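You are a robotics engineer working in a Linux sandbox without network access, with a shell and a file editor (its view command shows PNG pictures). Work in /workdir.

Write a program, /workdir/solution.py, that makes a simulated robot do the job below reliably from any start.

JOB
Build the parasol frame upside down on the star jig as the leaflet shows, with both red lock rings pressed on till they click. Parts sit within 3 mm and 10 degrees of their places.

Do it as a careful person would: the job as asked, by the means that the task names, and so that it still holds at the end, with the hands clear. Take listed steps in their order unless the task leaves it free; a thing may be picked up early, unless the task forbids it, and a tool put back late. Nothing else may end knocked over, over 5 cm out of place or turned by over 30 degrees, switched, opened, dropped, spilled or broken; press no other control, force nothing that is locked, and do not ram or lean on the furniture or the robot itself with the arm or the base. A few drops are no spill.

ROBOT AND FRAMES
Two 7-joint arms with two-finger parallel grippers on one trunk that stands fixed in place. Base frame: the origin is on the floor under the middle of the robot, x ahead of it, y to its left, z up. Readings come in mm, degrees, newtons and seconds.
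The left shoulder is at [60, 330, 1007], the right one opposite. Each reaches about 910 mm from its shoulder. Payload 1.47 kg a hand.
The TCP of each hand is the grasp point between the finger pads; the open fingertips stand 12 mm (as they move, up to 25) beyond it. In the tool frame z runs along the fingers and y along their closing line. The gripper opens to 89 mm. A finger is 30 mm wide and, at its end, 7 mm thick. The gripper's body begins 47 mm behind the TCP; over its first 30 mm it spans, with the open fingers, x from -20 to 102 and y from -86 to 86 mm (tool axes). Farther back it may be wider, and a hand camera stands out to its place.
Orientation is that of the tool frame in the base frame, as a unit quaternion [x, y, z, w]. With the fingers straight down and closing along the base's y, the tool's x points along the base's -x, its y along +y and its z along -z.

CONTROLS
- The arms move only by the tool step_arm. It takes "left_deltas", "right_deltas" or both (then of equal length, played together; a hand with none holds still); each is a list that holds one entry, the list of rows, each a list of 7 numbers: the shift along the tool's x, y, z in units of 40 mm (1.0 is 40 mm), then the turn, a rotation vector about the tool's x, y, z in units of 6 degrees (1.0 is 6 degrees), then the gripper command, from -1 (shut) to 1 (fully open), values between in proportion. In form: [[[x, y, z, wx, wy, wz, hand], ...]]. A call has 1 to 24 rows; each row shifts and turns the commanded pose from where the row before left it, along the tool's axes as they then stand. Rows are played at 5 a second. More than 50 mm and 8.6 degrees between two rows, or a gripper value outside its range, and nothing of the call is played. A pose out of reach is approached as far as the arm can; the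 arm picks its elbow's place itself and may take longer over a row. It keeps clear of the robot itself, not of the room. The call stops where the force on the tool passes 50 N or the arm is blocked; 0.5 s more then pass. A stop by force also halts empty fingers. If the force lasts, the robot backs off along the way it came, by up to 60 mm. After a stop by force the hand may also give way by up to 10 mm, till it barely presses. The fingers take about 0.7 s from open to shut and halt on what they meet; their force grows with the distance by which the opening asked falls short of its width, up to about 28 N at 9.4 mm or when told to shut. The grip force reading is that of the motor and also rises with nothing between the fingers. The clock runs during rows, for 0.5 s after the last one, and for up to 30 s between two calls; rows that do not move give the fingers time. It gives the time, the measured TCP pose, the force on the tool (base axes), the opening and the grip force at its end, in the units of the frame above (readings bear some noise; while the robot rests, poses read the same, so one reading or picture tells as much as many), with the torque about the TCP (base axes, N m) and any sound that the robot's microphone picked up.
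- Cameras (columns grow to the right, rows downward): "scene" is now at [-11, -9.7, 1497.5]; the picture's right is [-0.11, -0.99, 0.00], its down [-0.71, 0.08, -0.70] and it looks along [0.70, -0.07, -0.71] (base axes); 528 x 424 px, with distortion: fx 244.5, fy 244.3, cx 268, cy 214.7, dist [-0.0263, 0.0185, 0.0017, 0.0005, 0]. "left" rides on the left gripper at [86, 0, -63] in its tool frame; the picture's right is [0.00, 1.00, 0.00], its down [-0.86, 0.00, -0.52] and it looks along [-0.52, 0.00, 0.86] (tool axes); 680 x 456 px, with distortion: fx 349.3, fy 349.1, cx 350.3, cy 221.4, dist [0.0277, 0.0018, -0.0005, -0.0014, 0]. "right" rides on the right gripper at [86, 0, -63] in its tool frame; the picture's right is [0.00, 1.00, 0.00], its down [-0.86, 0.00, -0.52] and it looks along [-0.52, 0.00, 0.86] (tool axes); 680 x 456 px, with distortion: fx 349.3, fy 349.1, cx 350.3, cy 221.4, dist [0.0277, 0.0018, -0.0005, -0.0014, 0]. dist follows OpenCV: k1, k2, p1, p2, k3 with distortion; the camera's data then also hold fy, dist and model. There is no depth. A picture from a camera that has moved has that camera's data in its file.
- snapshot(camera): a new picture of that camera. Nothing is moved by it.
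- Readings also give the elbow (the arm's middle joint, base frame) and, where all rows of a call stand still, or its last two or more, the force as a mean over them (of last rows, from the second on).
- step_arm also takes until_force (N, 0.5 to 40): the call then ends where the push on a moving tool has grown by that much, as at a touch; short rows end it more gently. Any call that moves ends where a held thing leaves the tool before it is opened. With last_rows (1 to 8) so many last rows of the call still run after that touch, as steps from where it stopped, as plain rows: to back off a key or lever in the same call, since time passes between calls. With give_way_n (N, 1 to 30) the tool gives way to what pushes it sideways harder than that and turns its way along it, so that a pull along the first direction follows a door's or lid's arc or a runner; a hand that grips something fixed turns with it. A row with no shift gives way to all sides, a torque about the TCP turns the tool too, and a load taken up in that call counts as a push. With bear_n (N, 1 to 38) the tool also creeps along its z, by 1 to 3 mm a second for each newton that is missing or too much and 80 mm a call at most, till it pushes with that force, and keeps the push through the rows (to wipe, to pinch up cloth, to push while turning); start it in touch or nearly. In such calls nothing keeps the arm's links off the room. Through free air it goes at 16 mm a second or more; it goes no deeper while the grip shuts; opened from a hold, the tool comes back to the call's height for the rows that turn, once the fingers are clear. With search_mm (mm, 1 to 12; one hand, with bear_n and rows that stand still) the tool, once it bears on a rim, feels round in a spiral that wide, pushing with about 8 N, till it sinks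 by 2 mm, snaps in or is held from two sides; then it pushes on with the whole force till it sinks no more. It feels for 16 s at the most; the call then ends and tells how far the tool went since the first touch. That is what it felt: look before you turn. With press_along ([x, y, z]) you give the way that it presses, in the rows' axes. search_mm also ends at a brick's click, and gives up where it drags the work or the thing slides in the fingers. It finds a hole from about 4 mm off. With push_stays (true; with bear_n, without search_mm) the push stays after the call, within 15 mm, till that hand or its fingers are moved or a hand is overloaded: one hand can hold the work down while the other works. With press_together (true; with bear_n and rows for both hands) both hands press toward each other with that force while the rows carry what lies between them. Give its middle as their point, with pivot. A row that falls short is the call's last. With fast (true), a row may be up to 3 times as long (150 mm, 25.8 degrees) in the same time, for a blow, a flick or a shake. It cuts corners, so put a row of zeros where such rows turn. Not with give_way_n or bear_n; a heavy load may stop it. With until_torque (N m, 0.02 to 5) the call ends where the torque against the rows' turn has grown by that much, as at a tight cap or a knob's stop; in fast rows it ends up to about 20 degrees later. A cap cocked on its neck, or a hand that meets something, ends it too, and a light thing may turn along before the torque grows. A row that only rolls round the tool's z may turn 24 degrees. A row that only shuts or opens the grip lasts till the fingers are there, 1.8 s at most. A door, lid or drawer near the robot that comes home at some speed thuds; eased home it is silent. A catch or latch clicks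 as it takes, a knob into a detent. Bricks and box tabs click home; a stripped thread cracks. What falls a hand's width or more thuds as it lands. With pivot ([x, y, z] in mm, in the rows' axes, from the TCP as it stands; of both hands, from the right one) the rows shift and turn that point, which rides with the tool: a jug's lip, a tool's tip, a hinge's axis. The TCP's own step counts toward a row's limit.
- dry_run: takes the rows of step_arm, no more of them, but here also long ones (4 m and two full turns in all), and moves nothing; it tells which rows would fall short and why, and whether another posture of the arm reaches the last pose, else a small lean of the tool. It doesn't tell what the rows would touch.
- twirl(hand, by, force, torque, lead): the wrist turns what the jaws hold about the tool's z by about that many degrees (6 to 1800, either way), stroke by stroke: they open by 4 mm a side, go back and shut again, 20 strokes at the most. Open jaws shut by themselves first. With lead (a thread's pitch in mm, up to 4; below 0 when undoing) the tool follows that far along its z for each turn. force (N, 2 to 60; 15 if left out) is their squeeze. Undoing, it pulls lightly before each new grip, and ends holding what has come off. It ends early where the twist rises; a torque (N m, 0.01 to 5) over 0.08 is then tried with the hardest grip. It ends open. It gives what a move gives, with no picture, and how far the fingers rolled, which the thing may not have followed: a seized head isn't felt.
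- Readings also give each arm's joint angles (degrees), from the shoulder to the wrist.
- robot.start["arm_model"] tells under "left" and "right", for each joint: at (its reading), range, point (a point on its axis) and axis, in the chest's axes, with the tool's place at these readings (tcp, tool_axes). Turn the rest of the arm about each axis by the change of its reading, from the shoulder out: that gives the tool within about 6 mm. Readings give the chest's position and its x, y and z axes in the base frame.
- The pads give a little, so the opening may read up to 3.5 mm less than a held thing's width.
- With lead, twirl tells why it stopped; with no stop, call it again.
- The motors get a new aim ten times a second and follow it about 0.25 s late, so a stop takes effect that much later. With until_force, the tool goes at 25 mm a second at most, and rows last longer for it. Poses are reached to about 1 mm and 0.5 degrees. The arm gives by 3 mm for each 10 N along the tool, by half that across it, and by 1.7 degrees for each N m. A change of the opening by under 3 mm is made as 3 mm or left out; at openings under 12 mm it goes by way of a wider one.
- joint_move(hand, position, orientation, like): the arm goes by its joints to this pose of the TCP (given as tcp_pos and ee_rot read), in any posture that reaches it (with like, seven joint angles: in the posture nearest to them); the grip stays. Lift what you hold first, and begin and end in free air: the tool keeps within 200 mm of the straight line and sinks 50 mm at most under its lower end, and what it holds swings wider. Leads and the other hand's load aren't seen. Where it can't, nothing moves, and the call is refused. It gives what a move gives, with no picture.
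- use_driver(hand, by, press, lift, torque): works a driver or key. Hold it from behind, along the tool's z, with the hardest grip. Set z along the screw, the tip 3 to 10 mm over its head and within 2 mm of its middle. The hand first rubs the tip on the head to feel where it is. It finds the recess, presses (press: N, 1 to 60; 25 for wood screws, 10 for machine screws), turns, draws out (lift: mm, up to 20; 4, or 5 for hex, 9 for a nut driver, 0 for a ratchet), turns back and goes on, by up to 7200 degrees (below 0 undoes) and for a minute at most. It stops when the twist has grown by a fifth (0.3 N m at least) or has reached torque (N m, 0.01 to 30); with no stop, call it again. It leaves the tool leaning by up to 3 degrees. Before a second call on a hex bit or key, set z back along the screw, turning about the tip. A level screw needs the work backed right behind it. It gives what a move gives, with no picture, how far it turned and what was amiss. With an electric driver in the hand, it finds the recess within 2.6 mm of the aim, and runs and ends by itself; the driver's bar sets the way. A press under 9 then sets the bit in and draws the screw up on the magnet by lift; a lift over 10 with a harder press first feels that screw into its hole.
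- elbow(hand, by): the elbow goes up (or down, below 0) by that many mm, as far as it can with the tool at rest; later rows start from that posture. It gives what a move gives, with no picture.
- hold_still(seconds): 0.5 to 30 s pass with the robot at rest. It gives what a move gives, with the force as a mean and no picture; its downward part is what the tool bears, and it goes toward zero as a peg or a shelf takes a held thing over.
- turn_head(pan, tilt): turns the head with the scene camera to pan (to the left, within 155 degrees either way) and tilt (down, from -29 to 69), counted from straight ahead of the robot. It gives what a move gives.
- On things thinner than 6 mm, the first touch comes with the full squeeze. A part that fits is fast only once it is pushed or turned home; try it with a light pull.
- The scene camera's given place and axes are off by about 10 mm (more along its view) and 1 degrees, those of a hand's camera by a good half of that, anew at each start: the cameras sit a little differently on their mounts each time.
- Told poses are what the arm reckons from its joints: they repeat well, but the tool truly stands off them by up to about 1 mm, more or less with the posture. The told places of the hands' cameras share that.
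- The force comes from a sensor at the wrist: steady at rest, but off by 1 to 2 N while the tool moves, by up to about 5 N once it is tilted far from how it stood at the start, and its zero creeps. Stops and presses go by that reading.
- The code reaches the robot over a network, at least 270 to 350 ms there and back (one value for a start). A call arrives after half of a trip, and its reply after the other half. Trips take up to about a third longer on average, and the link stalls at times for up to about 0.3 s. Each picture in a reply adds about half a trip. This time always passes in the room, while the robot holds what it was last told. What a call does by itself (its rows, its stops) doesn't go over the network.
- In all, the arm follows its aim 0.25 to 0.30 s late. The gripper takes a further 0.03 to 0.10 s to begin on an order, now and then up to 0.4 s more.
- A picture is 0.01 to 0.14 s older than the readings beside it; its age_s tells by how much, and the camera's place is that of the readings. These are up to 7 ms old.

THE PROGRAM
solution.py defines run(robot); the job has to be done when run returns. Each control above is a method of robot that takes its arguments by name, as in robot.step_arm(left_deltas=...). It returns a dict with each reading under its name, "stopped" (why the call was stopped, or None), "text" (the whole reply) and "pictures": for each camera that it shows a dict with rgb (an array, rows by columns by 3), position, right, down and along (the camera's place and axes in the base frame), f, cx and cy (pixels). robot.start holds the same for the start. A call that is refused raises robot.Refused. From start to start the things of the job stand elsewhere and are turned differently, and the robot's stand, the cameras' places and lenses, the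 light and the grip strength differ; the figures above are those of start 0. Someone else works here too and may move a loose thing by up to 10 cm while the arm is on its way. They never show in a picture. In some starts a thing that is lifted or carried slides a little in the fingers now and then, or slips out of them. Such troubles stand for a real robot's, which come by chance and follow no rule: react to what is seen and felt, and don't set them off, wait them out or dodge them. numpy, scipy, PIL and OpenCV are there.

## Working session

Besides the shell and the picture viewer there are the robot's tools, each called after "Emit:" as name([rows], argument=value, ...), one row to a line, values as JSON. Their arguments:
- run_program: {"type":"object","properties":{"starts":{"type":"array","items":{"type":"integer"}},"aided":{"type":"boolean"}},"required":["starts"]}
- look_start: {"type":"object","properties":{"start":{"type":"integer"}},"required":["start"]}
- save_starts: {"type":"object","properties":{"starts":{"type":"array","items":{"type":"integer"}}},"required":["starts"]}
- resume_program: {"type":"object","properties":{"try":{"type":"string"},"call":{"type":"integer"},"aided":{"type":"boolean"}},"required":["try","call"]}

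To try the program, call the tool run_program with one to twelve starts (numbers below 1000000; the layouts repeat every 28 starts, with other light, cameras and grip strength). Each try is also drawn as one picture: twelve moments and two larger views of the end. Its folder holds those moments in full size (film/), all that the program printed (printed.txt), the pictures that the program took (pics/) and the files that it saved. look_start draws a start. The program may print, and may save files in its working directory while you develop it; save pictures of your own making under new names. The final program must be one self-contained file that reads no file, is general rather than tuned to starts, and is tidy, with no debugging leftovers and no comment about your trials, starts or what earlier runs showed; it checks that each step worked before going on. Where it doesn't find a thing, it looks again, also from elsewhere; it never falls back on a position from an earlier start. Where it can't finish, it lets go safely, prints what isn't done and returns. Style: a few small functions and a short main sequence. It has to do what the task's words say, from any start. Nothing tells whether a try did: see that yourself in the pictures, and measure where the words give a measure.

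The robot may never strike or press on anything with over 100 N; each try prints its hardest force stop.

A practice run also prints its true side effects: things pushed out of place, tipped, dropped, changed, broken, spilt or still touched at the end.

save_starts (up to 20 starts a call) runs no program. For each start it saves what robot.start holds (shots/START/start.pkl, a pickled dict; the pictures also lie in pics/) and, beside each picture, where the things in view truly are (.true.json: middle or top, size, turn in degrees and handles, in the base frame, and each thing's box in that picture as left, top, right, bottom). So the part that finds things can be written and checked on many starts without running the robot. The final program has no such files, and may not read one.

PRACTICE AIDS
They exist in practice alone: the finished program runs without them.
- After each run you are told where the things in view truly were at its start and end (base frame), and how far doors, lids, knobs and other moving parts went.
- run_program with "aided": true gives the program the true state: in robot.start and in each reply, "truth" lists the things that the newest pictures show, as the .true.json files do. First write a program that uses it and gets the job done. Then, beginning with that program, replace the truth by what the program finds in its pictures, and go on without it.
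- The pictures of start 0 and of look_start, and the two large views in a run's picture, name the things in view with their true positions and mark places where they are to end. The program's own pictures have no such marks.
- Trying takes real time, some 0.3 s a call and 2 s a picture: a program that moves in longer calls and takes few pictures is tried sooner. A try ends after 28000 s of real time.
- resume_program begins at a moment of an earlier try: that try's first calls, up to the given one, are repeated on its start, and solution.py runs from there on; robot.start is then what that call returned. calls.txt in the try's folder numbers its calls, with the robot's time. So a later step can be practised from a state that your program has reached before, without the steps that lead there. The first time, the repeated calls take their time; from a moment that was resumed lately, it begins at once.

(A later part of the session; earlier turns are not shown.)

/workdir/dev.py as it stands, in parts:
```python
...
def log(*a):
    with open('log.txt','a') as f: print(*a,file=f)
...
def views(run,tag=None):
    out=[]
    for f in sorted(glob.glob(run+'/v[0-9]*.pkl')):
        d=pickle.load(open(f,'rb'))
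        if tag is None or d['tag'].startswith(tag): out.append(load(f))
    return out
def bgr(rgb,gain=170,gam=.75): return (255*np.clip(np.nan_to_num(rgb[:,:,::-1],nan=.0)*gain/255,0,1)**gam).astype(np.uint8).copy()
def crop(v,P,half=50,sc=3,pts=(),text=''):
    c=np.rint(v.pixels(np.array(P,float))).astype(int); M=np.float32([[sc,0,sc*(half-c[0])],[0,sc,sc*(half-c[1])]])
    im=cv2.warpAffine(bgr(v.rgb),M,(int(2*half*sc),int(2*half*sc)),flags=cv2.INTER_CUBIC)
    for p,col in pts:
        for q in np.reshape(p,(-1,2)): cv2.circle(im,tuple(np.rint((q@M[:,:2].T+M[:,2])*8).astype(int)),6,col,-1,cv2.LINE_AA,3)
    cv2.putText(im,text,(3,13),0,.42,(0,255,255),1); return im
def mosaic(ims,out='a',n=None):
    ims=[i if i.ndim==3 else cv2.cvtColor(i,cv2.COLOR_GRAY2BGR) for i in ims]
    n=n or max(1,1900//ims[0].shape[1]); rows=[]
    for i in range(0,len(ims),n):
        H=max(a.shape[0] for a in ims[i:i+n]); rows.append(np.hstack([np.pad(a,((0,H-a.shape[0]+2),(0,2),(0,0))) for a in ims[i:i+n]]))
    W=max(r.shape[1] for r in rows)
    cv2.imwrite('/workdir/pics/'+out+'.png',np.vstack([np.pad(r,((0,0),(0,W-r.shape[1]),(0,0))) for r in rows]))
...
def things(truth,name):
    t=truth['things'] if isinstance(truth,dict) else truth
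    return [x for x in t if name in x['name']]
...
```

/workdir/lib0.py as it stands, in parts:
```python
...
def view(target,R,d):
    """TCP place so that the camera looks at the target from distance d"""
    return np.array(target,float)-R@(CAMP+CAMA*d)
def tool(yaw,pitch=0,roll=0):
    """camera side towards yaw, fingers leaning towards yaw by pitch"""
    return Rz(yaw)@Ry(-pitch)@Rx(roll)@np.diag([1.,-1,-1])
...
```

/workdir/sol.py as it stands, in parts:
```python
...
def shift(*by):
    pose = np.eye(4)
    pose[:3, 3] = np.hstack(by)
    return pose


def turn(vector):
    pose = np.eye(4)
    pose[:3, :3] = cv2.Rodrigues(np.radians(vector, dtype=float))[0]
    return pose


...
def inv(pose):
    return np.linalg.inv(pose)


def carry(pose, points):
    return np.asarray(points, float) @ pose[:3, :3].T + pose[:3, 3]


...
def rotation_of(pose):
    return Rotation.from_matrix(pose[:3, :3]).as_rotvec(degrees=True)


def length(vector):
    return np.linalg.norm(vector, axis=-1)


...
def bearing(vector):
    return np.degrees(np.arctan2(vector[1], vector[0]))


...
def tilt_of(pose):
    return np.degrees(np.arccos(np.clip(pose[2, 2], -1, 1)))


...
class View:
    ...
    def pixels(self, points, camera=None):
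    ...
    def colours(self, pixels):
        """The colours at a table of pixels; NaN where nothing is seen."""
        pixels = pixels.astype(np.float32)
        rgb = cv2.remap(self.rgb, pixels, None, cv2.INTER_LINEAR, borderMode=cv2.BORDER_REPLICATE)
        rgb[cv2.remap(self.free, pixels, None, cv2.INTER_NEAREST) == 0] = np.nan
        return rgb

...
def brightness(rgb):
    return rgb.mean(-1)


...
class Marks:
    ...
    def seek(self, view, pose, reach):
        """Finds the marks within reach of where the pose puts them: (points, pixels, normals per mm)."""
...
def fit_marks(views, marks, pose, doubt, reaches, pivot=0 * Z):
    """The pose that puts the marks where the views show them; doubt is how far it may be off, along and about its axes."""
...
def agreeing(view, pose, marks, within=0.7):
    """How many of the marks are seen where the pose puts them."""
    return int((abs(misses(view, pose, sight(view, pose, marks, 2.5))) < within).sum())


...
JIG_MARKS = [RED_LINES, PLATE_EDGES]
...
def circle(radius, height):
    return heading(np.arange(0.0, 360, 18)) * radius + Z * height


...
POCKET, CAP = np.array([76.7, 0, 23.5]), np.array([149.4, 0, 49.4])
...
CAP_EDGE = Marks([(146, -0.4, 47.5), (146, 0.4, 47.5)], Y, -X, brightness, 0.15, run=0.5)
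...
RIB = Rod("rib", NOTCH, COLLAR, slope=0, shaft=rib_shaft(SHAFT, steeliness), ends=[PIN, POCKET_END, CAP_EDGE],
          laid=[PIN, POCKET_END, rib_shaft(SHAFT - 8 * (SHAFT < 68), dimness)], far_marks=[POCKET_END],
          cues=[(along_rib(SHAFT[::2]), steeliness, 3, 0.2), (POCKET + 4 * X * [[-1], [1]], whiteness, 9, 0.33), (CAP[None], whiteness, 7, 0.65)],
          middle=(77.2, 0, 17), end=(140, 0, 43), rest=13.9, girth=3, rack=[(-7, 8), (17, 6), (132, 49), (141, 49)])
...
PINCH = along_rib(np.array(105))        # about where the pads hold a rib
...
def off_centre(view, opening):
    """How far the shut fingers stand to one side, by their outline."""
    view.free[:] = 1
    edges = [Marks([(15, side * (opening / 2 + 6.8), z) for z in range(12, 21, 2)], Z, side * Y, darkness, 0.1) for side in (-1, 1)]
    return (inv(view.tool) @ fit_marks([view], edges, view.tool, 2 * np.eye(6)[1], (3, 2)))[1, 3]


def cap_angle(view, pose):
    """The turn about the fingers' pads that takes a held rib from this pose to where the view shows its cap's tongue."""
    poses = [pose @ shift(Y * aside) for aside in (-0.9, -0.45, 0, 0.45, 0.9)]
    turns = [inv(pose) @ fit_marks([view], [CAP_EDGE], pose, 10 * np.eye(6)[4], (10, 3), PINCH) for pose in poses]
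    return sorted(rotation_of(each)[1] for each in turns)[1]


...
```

```bash
cd /workdir; for d in runs/054_*; do echo $d; grep -h "TRIAL\|SKIP\|NUDGE\|CRASH" $d/log.txt | sed 's/np.float64//g; s/np.True_/T/g; s/np.False_/F/g' | cut -c1-110; done
```

```text
runs/054_start0
TRIAL 32 0 False 0.6 0 [2]
TRIAL 26 3.5 True 2.6 5 [1]
NUDGE 20 (T, (2.6), 5) -> (F, (0.1), 0) [1]
TRIAL 32 0 False 0.1 0 [0]
TRIAL 32 -3.7 False -0.2 0 [0]
TRIAL 32 0 False 0.1 9 [6]
TRIAL 32 3.5 True 1.8 5 [1]
NUDGE 0 (T, (1.8), 5) -> (F, (-0.3), 0) [1]
runs/054_start1
TRIAL 26 -3.7 True -3.5 4 [0]
NUDGE 20 (T, (-3.5), 4) -> (T, (11.1), 85) [2]
SKIP the jig is not where it was
SKIP the jig is not where it was
TRIAL 26 3.5 False -0.8 0 [-3]
TRIAL 26 -3.7 True -2.6 4 [0]
NUDGE 20 (T, (-2.6), 4) -> (F, (1.0), 0) [0]
TRIAL 32 0 False -0.4 0 [-5]
runs/054_start12
SKIP the jig is not where it was
TRIAL 26 3.5 False -0.7 0 [-1]
SKIP the jig is not where it was
SKIP the jig is not where it was
SKIP the jig is not where it was
TRIAL 26 0 False 0.7 0 [2]
runs/054_start18
TRIAL natural [  0. -32.   0.] 0 False -0.5 0 [0]
NUDGE 0 (F, (-0.5), 0) -> (F, (-0.6), 0) [0]
TRIAL natural [  0. -26.   0.] 0 False 0.1 0 [2]
NUDGE 0 (F, (0.1), 0) -> (F, (0.3), 0) [2]
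TRIAL natural [  0. -26.   0.] 0 False -0.5 0 [1]
NUDGE 0 (F, (-0.5), 0) -> (F, (-0.7), 0) [1]
TRIAL natural [ 0. -2.  0.] 0 False -0.6 0 [1]
TRIAL natural [ 0. -2.  0.] 0 False 0.1 0 [0]
TRIAL natural [ 0. -2.  0.] 0 False -0.3 0 [0]
runs/054_start19
SKIP the jig is not where it was
TRIAL 26 0 False -0.8 0 [-1]
SKIP the jig is not where it was
SKIP the jig is not where it was
TRIAL 26 -3.7 True -1.8 5 [0]
NUDGE 0 (T, (-1.8), 5) -> (F, (0.2), 0) [0]
TRIAL 26 3.5 True 3.1 5 [0]
NUDGE 30 (T, (3.1), 5) -> (F, (0.2), 0) [-1]
runs/054_start21
SKIP the jig is not where it was
SKIP the jig is not where it was
SKIP the jig is not where it was
TRIAL 32 -3.7 True -2.3 4 [-1]
NUDGE 0 (T, (-2.3), 4) -> (F, (0.7), 0) [-1]
TRIAL 32 -3.7 False 0.3 0 [0]
TRIAL 32 3.5 True 2.2 5 [1]
NUDGE 20 (T, (2.2), 5) -> (T, (1.2), 26) [-5]
runs/054_start22
TRIAL 26 0 False -0.8 0 [1]
TRIAL 26 3.5 True 2.8 4 [1]
NUDGE 0 (T, (2.8), 4) -> (F, (0.7), 0) [1]
TRIAL 32 0 False 1.0 0 [2]
TRIAL 26 3.5 True 2.3 5 [2]
NUDGE 30 (T, (2.3), 5) -> (F, (-0.7), 0) [2]
TRIAL 32 3.5 False 0.4 0 [-1]
TRIAL 32 -3.7 True -2.8 5 [-3]
NUDGE 0 (T, (-2.8), 5) -> (F, (-0.4), 0) [-3]
runs/054_start23
TRIAL natural [  0. -26.   0.] 0 False 0.8 1 [0]
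NUDGE 0 (F, (0.8), 1) -> (F, (0.8), 0) [0]
TRIAL natural [  0. -14.   0.] 0 False 1.8 0 [-1]
NUDGE 0 (F, (1.8), 0) -> (F, (1.9), 0) [-1]
TRIAL natural [ 5. -2.  2.] 0 False 1.4 0 [-1]
TRIAL natural [ 0. -2.  0.] 0 False -0.7 0 [0]
TRIAL natural [ 0. -2.  0.] 0 False -0.8 0 [1]
TRIAL natural [ 0. -2.  0.] 0 False -0.4 0 [1]
runs/054_start3
TRIAL 26 -3.7 True -1.9 4 [2]
NUDGE 20 (T, (-1.9), 4) -> (T, (-3.2), 5) [6]
SKIP the jig is not where it was
TRIAL 26 0 False 0.5 0 [0]
TRIAL 32 0 False -0.6 0 [1]
TRIAL 26 0 False 0.7 1 [2]
TRIAL 32 -3.7 False 0.8 0 [1]
runs/054_start4
TRIAL 32 -3.7 True -1.6 4 [1]
NUDGE 20 (T, (-1.6), 4) -> (T, (-9.3), 78) [7]
TRIAL 32 0 False 0.4 0 [3]
TRIAL 32 3.5 True 3.0 5 [2]
NUDGE 30 (T, (3.0), 5) -> (T, (8.0), 33) [2]
TRIAL 32 3.5 True 2.9 5 [2]
NUDGE 20 (T, (2.9), 5) -> (F, (0.2), 0) [2]
TRIAL 26 -3.7 False -21.6 54 [1]
TRIAL 26 3.5 True 3.1 5 [1]
NUDGE 0 (T, (3.1), 5) -> (F, (1.1), 0) [1]
runs/054_start46
TRIAL natural [  0. -32.   0.] 0 False 0.1 0 [-2]
NUDGE 0 (F, (0.1), 0) -> (F, (0.2), 0) [-2]
TRIAL natural [  0. -26.   0.] 0 False -1.1 0 [-1]
NUDGE 0 (F, (-1.1), 0) -> (F, (-0.9), 0) [-1]
TRIAL natural [  0. -26.   0.] 0 False -0.2 0 [1]
NUDGE 0 (F, (-0.2), 0) -> (F, (-0.4), 0) [1]
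TRIAL natural [ 0. -2.  0.] 0 False 0.1 0 [1]
TRIAL natural [ 0. -2.  0.] 0 False 0.4 0 [1]
TRIAL natural [ 0. -2.  0.] 0 False -0.1 0 [0]
runs/054_start74
TRIAL natural [  0. -32.   0.] 0 False 0.4 0 [0]
NUDGE 0 (F, (0.4), 0) -> (F, (0.3), 0) [0]
TRIAL natural [  0. -26.   0.] 0 False -0.7 0 [1]
NUDGE 0 (F, (-0.7), 0) -> (F, (-0.8), 0) [1]
TRIAL natural [  0. -26.   0.] 0 False -1.0 0 [1]
NUDGE 0 (F, (-1.0), 0) -> (F, (-1.1), 0) [1]
TRIAL natural [ 0. -2.  0.] 0 False -0.2 8 [0]
TRIAL natural [ 0. -2.  0.] 0 False -0.3 0 [0]
TRIAL natural [ 0. -2.  0.] 0 False 0.2 0 [0]
```

```bash
cd /workdir; grep -B3 -h "SKIP" runs/054_start{12,19,21,1,3}/log.txt | cut -c1-150 | head -70; awk '/inhand rib 1/,/TRIAL/' runs/054_start74/log.txt | cut -c1-150
```

```text
#70 step_arm left n=8  t=166.4 [628.2, 69.5, 946.7] F [0.9, 0.0, -0.6] w 2.2 gf 24.5 j [98, 50, -74, 114, -26, 24, 94]  
#71 step_arm left n=6  t=168.6 [629.0, 69.9, 882.7] F [1.0, -0.2, -0.6] w 2.2 gf 24.7 j [95, 58, -70, 115, -24, 18, 99]  
#72 look v018 left inhand rib 0
SKIP the jig is not where it was
--
#119 step_arm left n=8  t=264.9 [564.7, -35.6, 945.9] F [0.2, -0.5, 0.2] w 2.2 gf 24.7 j [37, 23, -19, 108, 84, 63, -122]  
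#120 step_arm left n=6  t=267.0 [564.4, -37.2, 882.2] F [0.1, -0.4, 0.3] w 2.2 gf 24.3 j [35, 30, -17, 108, 89, 62, -130]  
#121 look v029 left inhand rib 4
SKIP the jig is not where it was
--
#139 step_arm left n=8  t=309.8 [564.5, 107.1, 946.5] F [0.9, 0.0, -0.5] w 2.2 gf 24.9 j [72, 66, -62, 61, -3, 102, 109]  
#140 step_arm left n=6  t=312.0 [564.2, 108.0, 883.0] F [1.0, 0.1, -0.4] w 2.2 gf 24.9 j [72, 71, -60, 64, 1, 97, 113]  
#141 look v034 left inhand rib 1
SKIP the jig is not where it was
--
#160 step_arm left n=8  t=357.3 [501.7, -0.4, 946.5] F [-0.1, -0.3, 0.3] w 2.2 gf 24.1 j [27, 53, -19, 57, 57, 120, -135]  
#161 step_arm left n=6  t=359.4 [500.9, -1.6, 882.8] F [0.0, -0.2, 0.4] w 2.2 gf 24.7 j [29, 57, -21, 61, 57, 115, -141]  
#162 look v039 left inhand rib 3
SKIP the jig is not where it was
--
#70 step_arm left n=8  t=169.9 [627.1, 119.7, 946.0] F [0.2, -0.1, -0.1] w 2.4 gf 20.0 j [43, 17, -9, 116, -83, 50, 123]  
#71 step_arm left n=6  t=172.0 [628.6, 120.8, 881.5] F [0.0, 0.0, 0.0] w 2.4 gf 20.8 j [42, 24, -10, 116, -88, 48, 132]  
#72 look v018 left inhand rib 0
SKIP the jig is not where it was
--
#116 step_arm left n=8  t=262.6 [567.0, 14.4, 945.3] F [-0.2, -0.1, -0.3] w 2.4 gf 20.7 j [21, 19, -6, 112, 79, 61, -124]  
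#117 step_arm left n=6  t=264.7 [567.0, 12.6, 881.1] F [-0.2, 0.1, 0.0] w 2.4 gf 20.4 j [22, 26, -7, 112, 84, 61, -132]  
#118 look v029 left inhand rib 4
SKIP the jig is not where it was
--
#136 step_arm left n=8  t=306.9 [562.2, 157.1, 945.5] F [0.3, -0.2, 0.0] w 2.4 gf 20.9 j [57, 47, -29, 73, -29, 101, 125]  
#137 step_arm left n=6  t=309.0 [562.3, 158.6, 882.0] F [0.2, -0.2, 0.0] w 2.4 gf 19.9 j [56, 51, -28, 75, -27, 96, 129]  
#138 look v034 left inhand rib 1
SKIP the jig is not where it was
--
#71 step_arm left n=8  t=156.1 [626.0, 22.4, 944.0] F [-2.1, 0.9, 2.3] w 2.4 gf 18.8 j [31, 30, 17, 98, -80, 70, 121]  
#72 step_arm left n=6  t=158.1 [626.5, 22.8, 879.5] F [-2.1, 0.7, 2.3] w 2.4 gf 18.5 j [33, 36, 15, 98, -84, 68, 128]  
#73 look v018 left inhand rib 0
SKIP the jig is not where it was
--
#91 step_arm left n=8  t=195.4 [627.3, -50.1, 947.4] F [-2.2, 1.3, -0.5] w 2.4 gf 18.5 j [73, 38, -53, 117, -30, -32, 51]  
#92 step_arm left n=6  t=197.5 [629.3, -51.0, 882.7] F [-2.3, 1.5, -0.5] w 2.4 gf 18.5 j [72, 49, -50, 116, -22, -39, 50]  
#93 look v023 left inhand rib 5
SKIP the jig is not where it was
--
#111 step_arm left n=8  t=236.1 [568.7, -87.4, 946.6] F [-1.0, -0.1, -1.4] w 2.4 gf 18.6 j [-28, 51, 71, 109, 26, 20, -92]  
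#112 step_arm left n=6  t=238.1 [568.3, -88.6, 882.2] F [-0.8, 0.2, -1.5] w 2.4 gf 18.1 j [-26, 59, 68, 110, 24, 15, -97]  
#113 look v028 left inhand rib 4
SKIP the jig is not where it was
--
#105 step_arm left n=8  t=233.4 [628.2, -100.9, 946.1] F [-0.2, -0.6, -1.1] w 2.3 gf 22.0 j [-3, 37, 46, 100, -128, 22, 109]  
#106 step_arm left n=6  t=235.6 [628.7, -102.1, 881.4] F [0.0, -0.7, -1.1] w 2.3 gf 21.9 j [-3, 45, 47, 100, -140, 28, 117]  
#107 look v025 left inhand rib 5
SKIP the jig is not where it was
--
#125 step_arm left n=8  t=275.5 [562.8, -136.5, 945.6] F [1.3, 0.0, -0.4] w 2.3 gf 20.9 j [-26, 81, 84, 100, -42, 27, -46]  
#126 step_arm left n=6  t=277.6 [562.7, -138.4, 881.3] F [1.3, 0.2, -0.2] w 2.3 gf 21.6 j [-25, 86, 79, 100, -44, 23, -50]  
#127 look v030 left inhand rib 4
SKIP the jig is not where it was
--
#101 step_arm left n=8  t=227.9 [626.7, -149.5, 946.8] F [1.4, 0.3, -1.2] w 2.4 gf 24.6 j [74, 43, -44, 104, -19, -21, 47]  
#102 step_arm left n=6  t=230.0 [628.8, -150.9, 883.3] F [1.0, 0.4, -1.0] w 2.4 gf 24.7 j [73, 53, -44, 102, -13, -27, 48]  
#103 look v025 left inhand rib 5
SKIP the jig is not where it was
#173 look v039 left inhand rib 1
in hand 0.10330139885104472 10.225713366369014
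#174 step_arm left n=5  t=356.0 [666.3, -0.5, 812.7] F [0.2, 0.4, -0.4] w 2.4 gf 24.8 j [40, 62, -21, 49, 13, 74, 116]  
#175 step_arm left n=4  t=357.7 [665.9, -2.4, 809.9] F [0.2, 0.4, -0.3] w 2.4 gf 25.1 j [40, 63, -21, 49, 13, 74, 116]  
#176 step_arm left n=3  t=359.1 [665.0, -2.3, 809.3] F [0.1, 0.7, -0.2] w 2.4 gf 24.6 j [40, 62, -21, 49, 13, 74, 116]  
  pin  [-0.22  0.14  7.56] [ 0.1  0.7 -0.2] 0
#177 step_arm left n=11 {'until_force': 4} t=362.2 [665.5, -1.5, 798.0] F [0.3, 1.1, 2.2] w 2.4 gf 24.3 j [40, 63, -21, 50, 13, 73, 116]  
  down [ 0.57 -0.28 -3.74] [0.3 1.1 2.2]
#178 step_arm left n=6  t=364.4 [665.5, 1.8, 796.9] F [-0.1, 0.2, 0.9] w 2.4 gf 24.7 j [40, 63, -21, 50, 13, 73, 116]  
#179 step_arm left n=4  t=366.1 [665.2, 2.5, 796.7] F [0.4, 0.3, 1.3] w 2.4 gf 24.8 j [40, 62, -21, 51, 13, 72, 116]  
#180 step_arm left n=4  t=367.7 [665.3, 3.4, 796.9] F [-0.1, -0.1, 0.6] w 2.4 gf 23.9 j [40, 62, -21, 51, 13, 72, 116]  
  pull 1.1995686913835708 5.6
#181 step_arm left n=5  t=369.6 [665.2, -1.5, 796.9] F [0.0, 0.8, 0.5] w 2.4 gf 24.8 j [40, 64, -21, 49, 13, 73, 116]  
#182 step_arm left n=5  t=371.4 [666.5, 0.7, 831.7] F [0.0, 0.6, -0.1] w 2.4 gf 24.0 j [38, 54, -18, 61, 18, 66, 110]  
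#183 look v040 left inhand rib 1
in hand 0.09993726836751193 10.230326465760843
#184 step_arm left n=5  t=373.9 [665.6, -2.3, 812.7] F [0.0, 0.4, -0.6] w 2.4 gf 24.4 j [40, 62, -21, 48, 12, 75, 116]  
#185 step_arm left n=4  t=375.6 [665.4, -3.7, 809.7] F [0.0, 0.6, -0.4] w 2.4 gf 24.8 j [40, 63, -21, 48, 12, 75, 116]  
#186 step_arm left n=3  t=377.0 [666.6, -3.9, 809.8] F [0.1, 0.6, -0.5] w 2.4 gf 24.6 j [40, 63, -20, 47, 12, 75, 116]  
#187 step_arm left n=3  t=378.4 [666.6, -4.9, 809.8] F [0.0, 0.5, -0.4] w 2.4 gf 24.6 j [40, 64, -20, 47, 12, 75, 116]  
  pin  [-0.79 -0.3   7.73] [ 0.   0.5 -0.4] 0
#188 step_arm left n=11 {'until_force': 4} t=381.5 [666.0, -5.7, 797.3] F [-1.6, -1.3, 1.5] w 2.4 gf 24.9 j [40, 64, -20, 48, 12, 74, 116]  
  down [-1.55  0.34 -4.92] [-1.6 -1.3  1.5]
#189 step_arm left n=6  t=383.5 [665.7, -1.2, 796.0] F [-4.2, 0.9, 1.2] w 2.4 gf 24.5 j [40, 63, -20, 50, 12, 73, 116]  
#190 step_arm left n=5  t=385.3 [665.6, -0.6, 796.2] F [-2.2, -0.1, 0.0] w 2.4 gf 24.5 j [40, 63, -20, 50, 12, 72, 116]  
#191 step_arm left n=4  t=387.0 [665.7, -0.5, 796.2] F [-4.0, 0.0, 0.4] w 2.4 gf 24.8 j [40, 63, -20, 50, 12, 73, 116]  
  pull -1.3054569465431511 5.6
#192 step_arm left n=5  t=388.8 [666.0, -3.4, 796.4] F [-3.1, 1.7, -0.1] w 2.4 gf 24.6 j [40, 64, -20, 48, 12, 73, 116]  
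#193 step_arm left n=5  t=390.7 [666.4, 0.5, 831.9] F [0.3, 0.7, -0.6] w 2.4 gf 25.1 j [39, 54, -20, 62, 20, 66, 109]  
#194 look v041 left inhand rib 1
in hand 0.10479674754924417 10.261287940538477
#195 step_arm left n=5  t=393.2 [665.5, 1.0, 812.5] F [-0.2, 0.3, -0.6] w 2.4 gf 24.9 j [41, 62, -23, 49, 14, 75, 115]  
#196 step_arm left n=4  t=394.8 [666.3, -0.1, 809.5] F [-0.1, 0.6, -0.4] w 2.4 gf 24.5 j [40, 63, -23, 48, 14, 75, 115]  
#197 step_arm left n=3  t=396.3 [665.1, 0.0, 809.9] F [-0.3, 0.6, -0.5] w 2.4 gf 24.8 j [41, 63, -23, 49, 14, 75, 115]  
#198 step_arm left n=3  t=397.7 [666.1, -0.3, 809.6] F [-0.2, 0.6, -0.5] w 2.4 gf 24.9 j [40, 63, -23, 48, 14, 75, 115]  
  pin  [-0.18 -0.35  6.96] [-0.2  0.6 -0.5] 0
#199 step_arm left n=11 {'until_force': 4} t=400.8 [665.9, -0.4, 796.7] F [-1.2, 0.8, 0.4] w 2.4 gf 24.2 j [41, 64, -22, 49, 14, 73, 115]  
  down [-0.38 -0.15 -5.65] [-1.2  0.8  0.4]
#200 step_arm left n=6  t=402.8 [665.7, 2.5, 796.5] F [-1.6, 0.6, -0.1] w 2.4 gf 24.8 j [41, 63, -23, 50, 14, 73, 115]  
#201 step_arm left n=5  t=404.6 [665.7, 3.3, 796.6] F [-1.0, -0.7, -0.2] w 2.4 gf 24.1 j [41, 63, -23, 50, 14, 73, 115]  
#202 step_arm left n=5  t=406.5 [665.7, 3.8, 797.0] F [-0.8, -2.0, 0.9] w 2.4 gf 24.9 j [41, 63, -23, 51, 14, 73, 115]  
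  pull 2.8007938627524194 5.6
#203 step_arm left n=5  t=408.3 [665.8, -0.0, 796.2] F [0.1, 0.8, -0.3] w 2.4 gf 24.4 j [41, 64, -22, 49, 14, 73, 115]  
#204 step_arm left n=2  t=409.8 [665.7, -0.2, 796.2] F [0.0, 0.7, -0.6] w 12.8 gf 0.0 j [41, 64, -22, 49, 14, 73, 115]  
#205 step_arm left n=6  t=411.8 [665.8, 0.0, 836.2] F [0.0, 0.6, -0.5] w 12.8 gf 0.0 j [40, 62, -23, 46, 14, 78, 115]  
#206 step_arm left n=24  t=417.4 [632.3, -46.1, 924.5] F [0.2, 0.1, 0.3] w 88.8 gf 0.1 j [32, 26, 1, 102, -2, 21, 3]  
#207 step_arm left n=2  t=418.7 [631.7, -46.2, 925.5] F [0.2, 0.2, 0.2] w 88.8 gf 0.1 j [32, 26, 2, 102, -2, 21, 1]  
#208 step_arm left n=4  t=420.3 [631.9, -46.6, 893.2] F [0.4, -0.1, 0.1] w 88.8 gf 0.0 j [32, 29, 1, 104, -2, 17, 1]  
#209 look v042 left after rib 1
TRIAL natural [ 0. -2.  0.] 0 False -0.2 8 [0]
```

```bash
cd /workdir; cat > t_sag.py <<'E'
from dev import *
import re
ims=[]
for run in sorted(glob.glob('runs/05[134]_*')):
    S=views(run,'shut rib'); I=views(run,'inhand rib'); 
    for s in S:
        c=[v for v in I if v.d['call']>s.d['call'] and v.d['tag'][-1]==s.d['tag'][-1]]
        if not c: continue
        i=c[0]; s.free[:]=1; taken=s.d['extra']['held']
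        held=shift(Y*off_centre(i,i.d['opening']))@taken
        a,b=cap_angle(s,s.tool@held),cap_angle(i,i.tool@held)
        # truth
        def true(v):
            P=carry(v.d['pose']@held,RIB.middle); ts=things(v.d['truth'],'curved rib')
            t=min(ts,key=lambda t:length(np.array(t['centre'])-P)); return carry(inv(v.d['pose']@held),t['centre'])-RIB.middle
        if abs(b-a)>1.2 or abs(a)>2.5:
            print(run[5:],s.d['tag'],round(a,1),round(b,1),true(s).round(1),true(i).round(1))
            for v,x in((s,a),(i,b)):
                T=v.tool@held; T2=T@shift(PINCH)@turn(Y*x)@shift(-PINCH)
                ims.append(crop(v,carry(T,CAP),50,2,[(v.pixels(carry(T,CAP_EDGE.points)),(0,255,0)),(v.pixels(carry(T2,CAP_EDGE.points)),(0,0,255))],f"{run[5:]} {v.d['tag'][-1]} {x:.1f}"))
mosaic(ims[:40],n=8)
E
python3 t_sag.py
```

```text
051_start57 shut rib 0 -0.7 -7.2 [-1.3 -0.   7.3] [-2.8  0.3  3.1]
051_start57 shut rib 3 -0.2 -2.8 [-1.6 -0.7  7.3] [ 0.3 -0.4  4.2]
051_start61 shut rib 2 -0.7 -2.9 [-1.8  0.2  8.3] [-1.   0.1  6.1]
051_start61 shut rib 3 -1.2 -3.0 [-1.6 -0.7  8.3] [-0.4 -0.4  7.3]
051_start74 shut rib 4 -1.1 1.6 [-2.   0.9  8. ] [-1.9 -1.1 10. ]
051_start74 shut rib 5 -0.8 -5.2 [-1.6 -0.6  8. ] [-2.3  0.1  4.7]
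051_start83 shut rib 2 -1.5 -4.4 [-1.2  0.6  8.5] [-1.9 -0.3  4.8]
051_start83 shut rib 3 -1.3 -4.9 [-1.9  0.9  8.5] [-2.1 -0.2  3. ]
053_start0 shut rib 1 -3.2 -3.2 [-1.1  0.7  9.1] [0.  0.2 8.3]
053_start0 shut rib 3 -3.3 -3.3 [-0.6  0.2  9.1] [-0.7 -0.4  9.1]
053_start0 shut rib 2 -3.4 -3.4 [-1.   0.1  9.1] [-0.2 -0.2  8.8]
053_start1 shut rib 4 -1.6 2.5 [-1.8  0.5  8.7] [-3.2  0.4 12.4]
053_start12 shut rib 2 0.4 -3.4 [-1.1 -0.9  7.7] [-1.7  0.4  5.7]
053_start21 shut rib 1 0.0 -2.6 [-2.8 -0.9 10.1] [-3.6 -0.2  7.3]
053_start21 shut rib 3 -1.2 -3.2 [-1.8  0.3  8.1] [-1.6 -0.1  6.6]
053_start3 shut rib 4 0.2 3.1 [-0.5 -0.2  8.8] [-0.8 -0.3 10.8]
053_start3 shut rib 1 -1.6 -0.0 [-0.7 -0.4  8.8] [-0.2 -0.4  7.8]
053_start7 shut rib 1 -2.9 -2.9 [-0.9  0.3  8.2] [-0.6  0.6  7.7]
054_start0 shut rib 1 -2.8 -2.8 [-0.9  0.4  8. ] [-0.1 -0.4  8.5]
054_start0 shut rib 3 -5.0 -2.1 [-1.   0.2  8. ] [-0.8  0.1  8.7]
054_start0 shut rib 2 -4.9 -2.5 [-1.  -0.4  8.1] [-0.7 -0.4  8.7]
054_start12 shut rib 3 2.5 2.2 [-1.  -0.3  8.8] [-0.2 -0.   8.5]
054_start18 shut rib 1 -2.2 -4.4 [-0.8 -0.1  8.6] [-1.3  0.4  7.5]
054_start18 shut rib 3 -3.1 -3.1 [-1.3 -1.   8.6] [-0.2  0.5  9.1]
054_start21 shut rib 4 -4.0 -3.9 [-3.6 -0.1 13. ] [-3.4 -0.  13.3]
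054_start21 shut rib 3 -1.6 -4.6 [-1.9 -0.4  9. ] [-2.3 -0.3  6. ]
054_start22 shut rib 2 -2.5 -2.5 [0.4 0.4 8.7] [-0.3 -0.8  9.2]
054_start23 shut rib 3 -0.0 -1.4 [-0.7  0.3  8. ] [-1.1 -1.2  5.9]
054_start3 shut rib 5 1.5 -2.2 [-0.9 -0.9  8. ] [-0.6 -0.1  5.4]
054_start3 shut rib 2 -3.6 -3.5 [-0.2  0.1  9. ] [-0.6 -0.3  9.3]
054_start46 shut rib 5 -0.1 -3.0 [-1.2  0.1  8.4] [-1.2 -0.2  5.5]
054_start46 shut rib 1 -1.1 6.2 [-0.3 -0.2  8.4] [-1.3  0.2  9.1]
054_start74 shut rib 1 -1.2 9.1 [-1.1 -0.6  7.9] [-0.7 -0.5  8. ]
054_start74 shut rib 3 -1.5 -3.7 [-1.7 -0.3  7.9] [-1.5  0.1  5. ]
054_start74 shut rib 2 -1.3 -3.8 [-1.2  0.3  8.9] [-1.8  0.5  5.5]
```

View /workdir/pics/a.png

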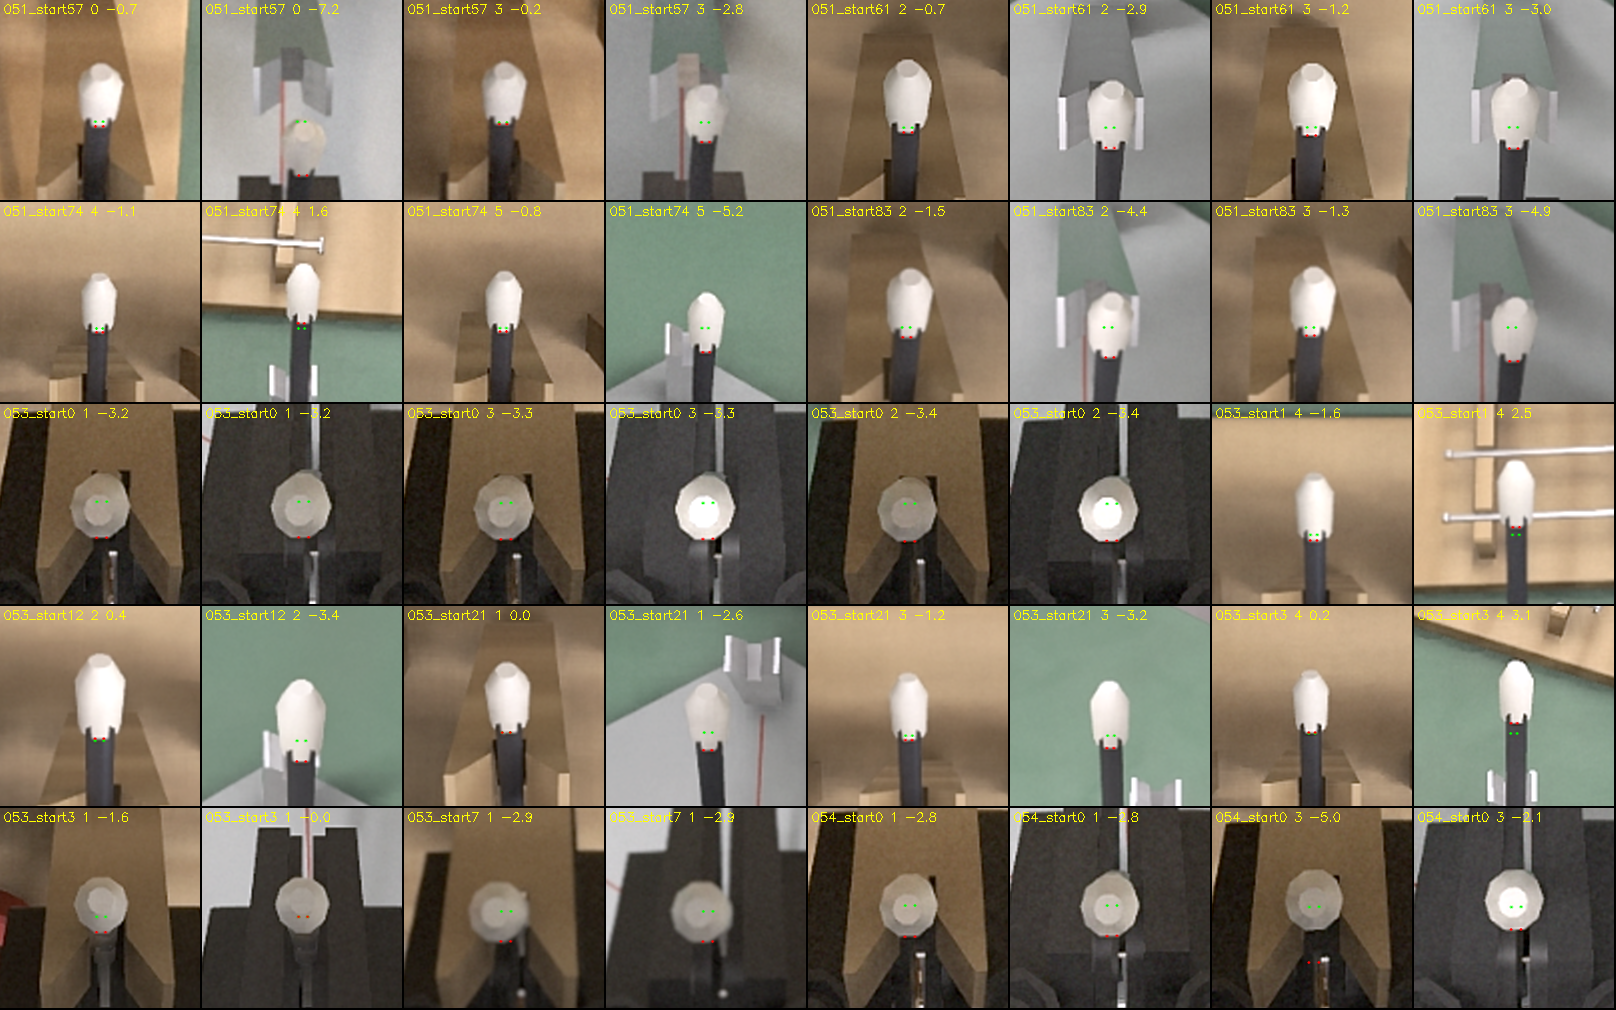

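```bash
cd /workdir; cat > t_sag2.py <<'E'
from dev import *
ims=[]
for run,k in (('054_start46',1),('054_start74',1),('054_start18',1),('054_start0',2),('054_start74',2),('054_start3',5)):
    s=views('runs/'+run,f'shut rib {k}')[0]; i=views('runs/'+run,f'inhand rib {k}')[0]
    s.free[:]=1; taken=s.d['extra']['held']; held=shift(Y*off_centre(i,i.d['opening']))@taken
    for v in (s,i):
        x=cap_angle(v,v.tool@held); T=v.tool@held; T2=T@shift(PINCH)@turn(Y*x)@shift(-PINCH)
        ims.append(crop(v,carry(T,CAP),110,1.5,[(v.pixels(carry(T,CAP_EDGE.points)),(0,255,0)),(v.pixels(carry(T2,CAP_EDGE.points)),(0,0,255))],f"{run} {k} {x:.1f} p{180-tilt_of(inv(taken)):.0f}"))
mosaic(ims,n=6)
ims=[]
for run in sorted(glob.glob('runs/054_*')):
    o=[]
    for v in views(run,'inhand rib'):
        j=v.d['jig']; jig=fit_marks([v], JIG_MARKS, j, [4, 4, 2, 0.3, 0.3, 1], (9, 4, 2)); n=agreeing(v,jig,JIG_MARKS)
        o.append((round(180-tilt_of(v.tool)),n))
        if n<30:
            im=bgr(v.rgb)
            for m in JIG_MARKS:
                for p in v.pixels(carry(jig,m.points)): cv2.circle(im,tuple(np.rint(p).astype(int)),2,(255,0,0),-1)
                for p in m.seek(v,jig,2.5)[1]: cv2.circle(im,tuple(np.rint(p).astype(int)),2,(0,255,0),-1)
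            ims.append(im)
    print(run,o)
mosaic(ims[:6],'b',3)
E
python3 t_sag2.py
```

```text
runs/054_start0 [(62, 30), (51, 44), (62, 32), (22, 85), (22, 85), (22, 85), (22, 85), (22, 85), (22, 85), (22, 85), (22, 85), (22, 85), (22, 85), (22, 83)]
runs/054_start1 [(51, 43), (62, 27), (62, 29), (31, 60), (51, 43), (27, 75)]
runs/054_start12 [(62, 24), (51, 40), (62, 25), (62, 24), (62, 24), (41, 49)]
runs/054_start18 [(52, 46), (46, 49), (51, 44), (3, 98), (3, 87), (7, 74)]
runs/054_start19 [(62, 27), (51, 45), (62, 25), (62, 28), (51, 45), (46, 50)]
runs/054_start21 [(62, 29), (62, 28), (62, 28), (47, 50), (57, 38), (32, 68)]
runs/054_start22 [(51, 47), (51, 46), (62, 32), (31, 65), (37, 62), (22, 88)]
runs/054_start23 [(46, 50), (34, 55), (32, 49), (2, 84), (2, 82), (12, 67)]
runs/054_start3 [(51, 45), (62, 29), (51, 44), (22, 83), (46, 47), (22, 84)]
runs/054_start4 [(62, 34), (62, 30), (62, 32), (42, 55), (51, 43), (36, 60)]
runs/054_start46 [(52, 42), (46, 47), (51, 40), (3, 86), (3, 84), (7, 78)]
runs/054_start74 [(52, 48), (46, 48), (51, 46), (3, 92), (3, 90), (3, 92), (3, 95), (7, 80)]
```

View /workdir/pics/a.png

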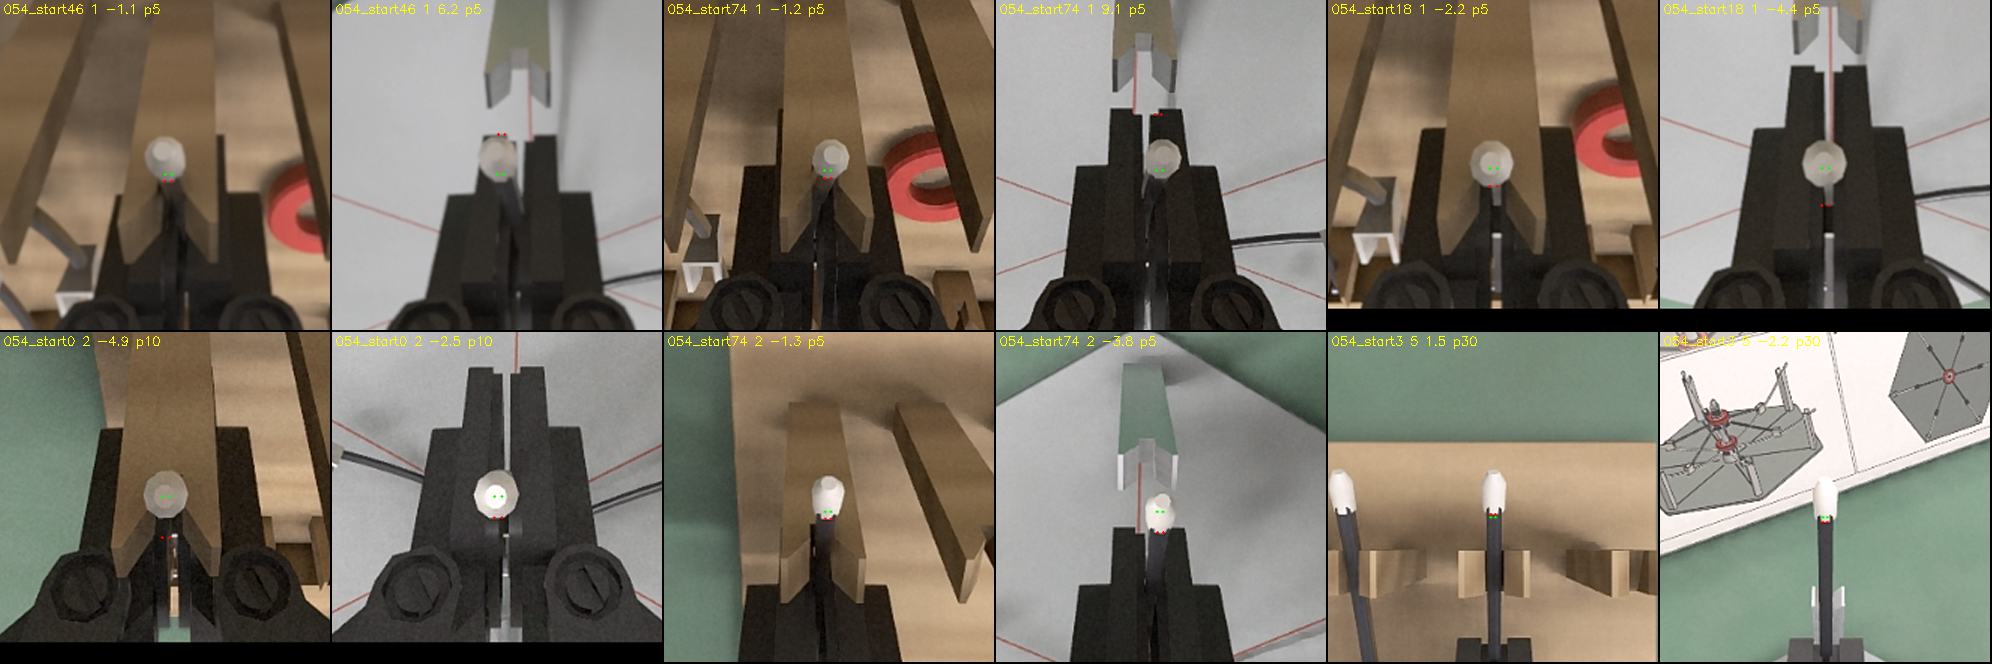

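View /workdir/pics/b.png

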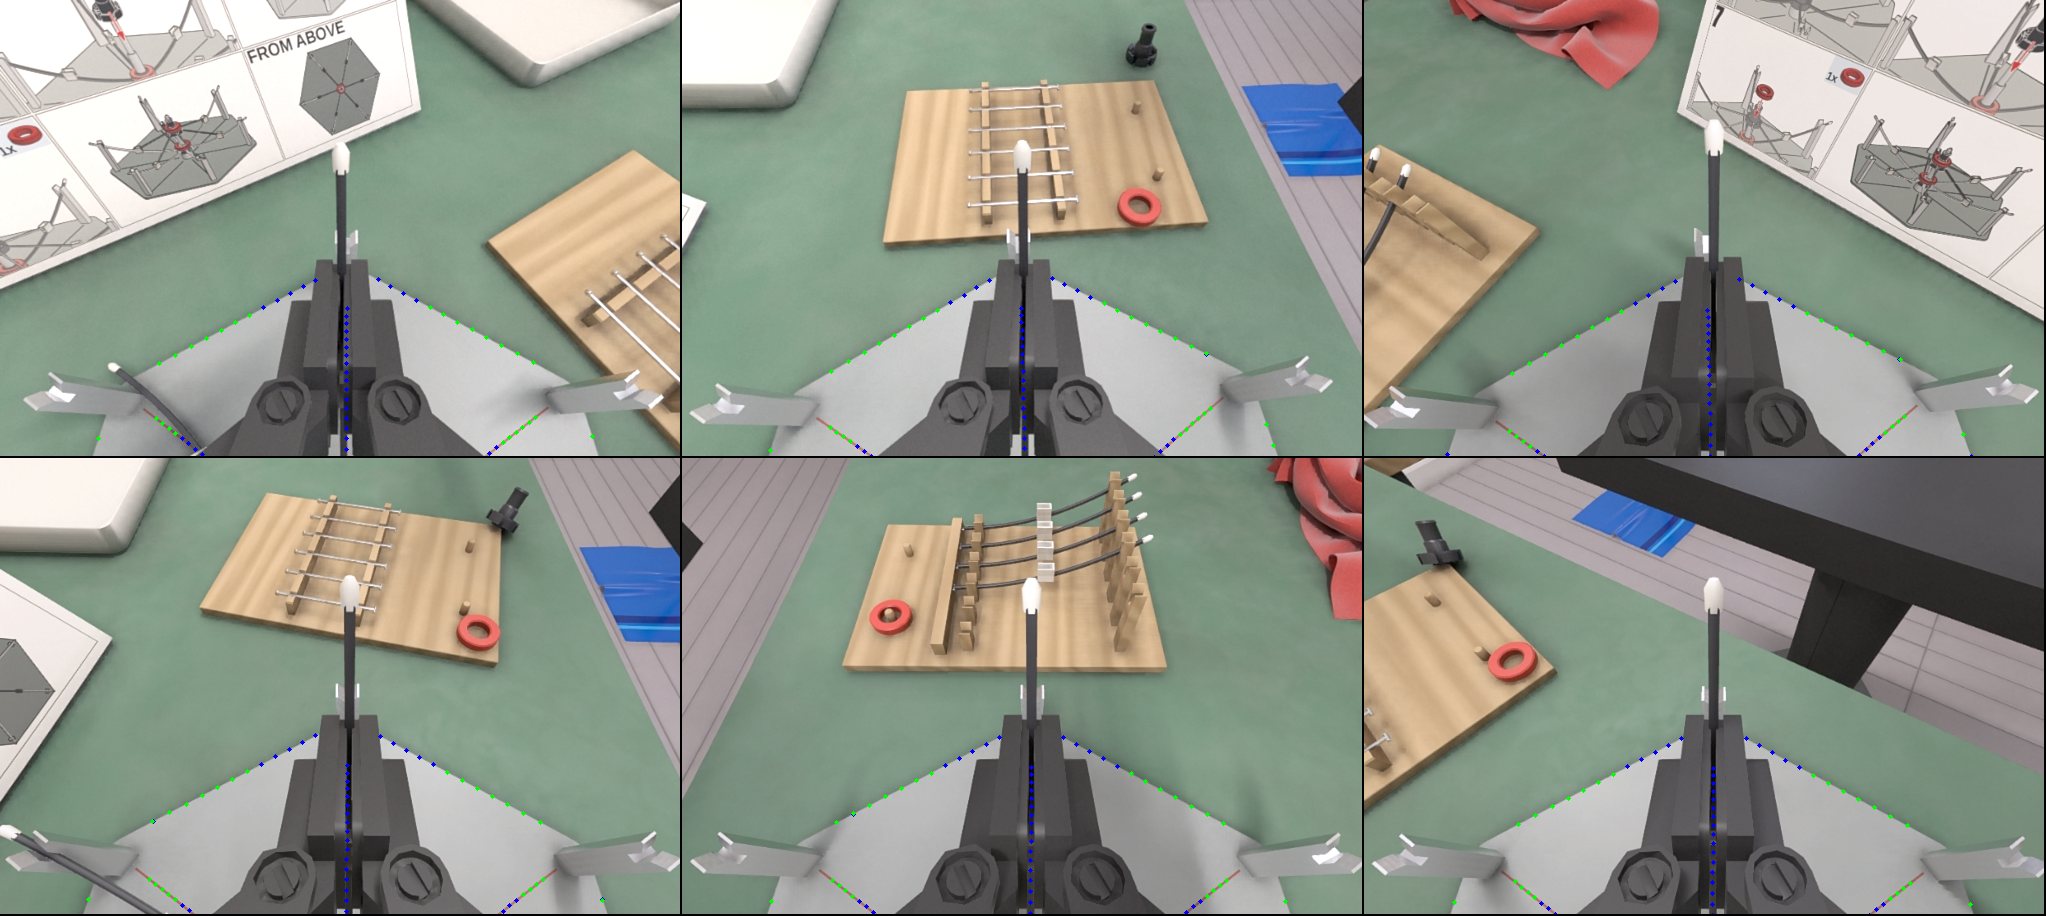

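```bash
cd /workdir; cat > t_sag3.py <<'E'
from dev import *
from multiprocessing import Pool
from numpy.lib.stride_tricks import sliding_window_view as slide
def sagged(pose, angle):
    return pose @ shift(PINCH) @ turn(Y * angle) @ shift(-PINCH)
def new_angle(view, pose):
    angles = np.arange(-22, 14, 0.5)
    edges = np.array([carry(sagged(pose, angle), [(146, y, 47.5) for y in (-0.9, 0, 0.9)]) for angle in angles])
    light = slide(np.log(np.median(brightness(view.colours(view.pixels(edges))), 1) + 0.1), 28)
    rough = angles[20 + np.nanargmax(light[:, 22:].min(1) - light[:, :19].max(1))]
    poses = [sagged(pose, rough) @ shift(Y * aside) for aside in (-0.9, -0.45, 0, 0.45, 0.9)]
    turns = [inv(pose) @ fit_marks([view], [CAP_EDGE], pose, 10 * np.eye(6)[4], (2,), PINCH) for pose in poses]
    return rough + sorted(rotation_of(each)[1] for each in turns)[1]
def one(run):
    out=[]
    S=views(run,'shut rib'); I=views(run,'inhand rib')
    for n,s in enumerate(S):
        end=S[n+1].d['call'] if n+1<len(S) else 1e9
        s.free[:]=1; taken=s.d['extra']['held']
        for i in [v for v in I if s.d['call']<v.d['call']<end][:3]:
            held=shift(Y*off_centre(i,i.d['opening']))@taken
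            def true(v):
                P=carry(v.d['pose']@held,RIB.middle); ts=things(v.d['truth'],'curved rib') if v.d['truth'] else []
                if not ts: return np.nan
                t=min(ts,key=lambda t:length(np.array(t['centre'])-P))
                if length(np.array(t['centre'])-P)>25: return np.nan
                return -rotation_of(turn(Z*-bearing((v.d['pose']@held)[:,0]))@v.d['pose']@held)[1], t.get('tilt',0)
            a,b=cap_angle(s,s.tool@held),cap_angle(i,i.tool@held)
            c,d=new_angle(s,s.tool@held),new_angle(i,i.tool@held)
            T=true(i); ts=np.nan if T is np.nan else min((T[0]-T[1],T[0]+T[1]),key=abs)
            out.append((i.name,s.name,a,b,c,d,ts,-rotation_of(inv(taken)@turn(X*180))[1]))
    return out
if __name__=='__main__':
    runs=[r for r in sorted(glob.glob('runs/04[5-9]_*')+glob.glob('runs/05*_*'))]
    res=sum(Pool(8).map(one,runs),[]); pickle.dump(res,open('sag.pkl','wb')); print(len(res))
    for r in res:
        old,new,t=r[3]-r[2],r[5]-r[4],r[6]
        if abs(old-new)>0.8 or abs(new-t)>2.5: print(r[0][5:],'old %.1f %.1f new %.1f %.1f | old %.1f new %.1f true %.1f pitch %.0f'%(*r[2:6],old,new,t,r[7]))
E
nproc; time python3 t_sag3.py
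```

```text
2
211
051_start79/v046 old -0.6 -0.6 new -0.6 -0.6 | old 0.0 new 0.0 true -2.9 pitch 30
053_start1/v031 old -1.6 2.3 new -1.6 -1.5 | old 3.9 new 0.1 true 10.8 pitch 25
053_start1/v032 old -1.6 2.8 new -1.6 2.4 | old 4.5 new 4.0 true 11.9 pitch 25
053_start3/v036 old -1.6 -0.0 new -1.6 -1.6 | old 1.6 new -0.0 true 0.1 pitch -5
054_start0/v043 old -5.0 -2.1 new -2.1 -2.1 | old 3.0 new 0.0 true 0.0 pitch -10
054_start0/v044 old -5.0 -1.4 new -2.1 -1.4 | old 3.6 new 0.7 true 0.0 pitch -10
054_start0/v045 old -5.0 -1.3 new -2.1 -1.3 | old 3.7 new 0.8 true 0.9 pitch -10
054_start0/v056 old -4.9 -2.5 new -2.6 -2.6 | old 2.3 new -0.0 true 0.1 pitch -10
054_start0/v057 old -4.9 -2.5 new -2.6 -2.6 | old 2.3 new 0.0 true 0.0 pitch -10
054_start18/v039 old -2.2 -4.4 new -2.1 -2.1 | old -2.3 new 0.1 true 0.2 pitch -5
054_start23/v032 old 2.3 2.2 new 2.3 2.2 | old -0.1 new -0.1 true -4.0 pitch 30
054_start46/v039 old -1.1 6.2 new -1.1 -1.0 | old 7.3 new 0.1 true -0.2 pitch -5
054_start74/v039 old -1.2 9.1 new -1.1 -1.2 | old 10.2 new -0.0 true 0.0 pitch -5
054_start74/v040 old -1.2 9.1 new -1.2 1.7 | old 10.2 new 2.8 true 1.3 pitch -5
054_start74/v041 old -1.2 9.1 new -1.1 1.9 | old 10.3 new 3.1 true 0.8 pitch -5
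real	0m21.394s
user	0m40.643s
sys	0m0.858s
```

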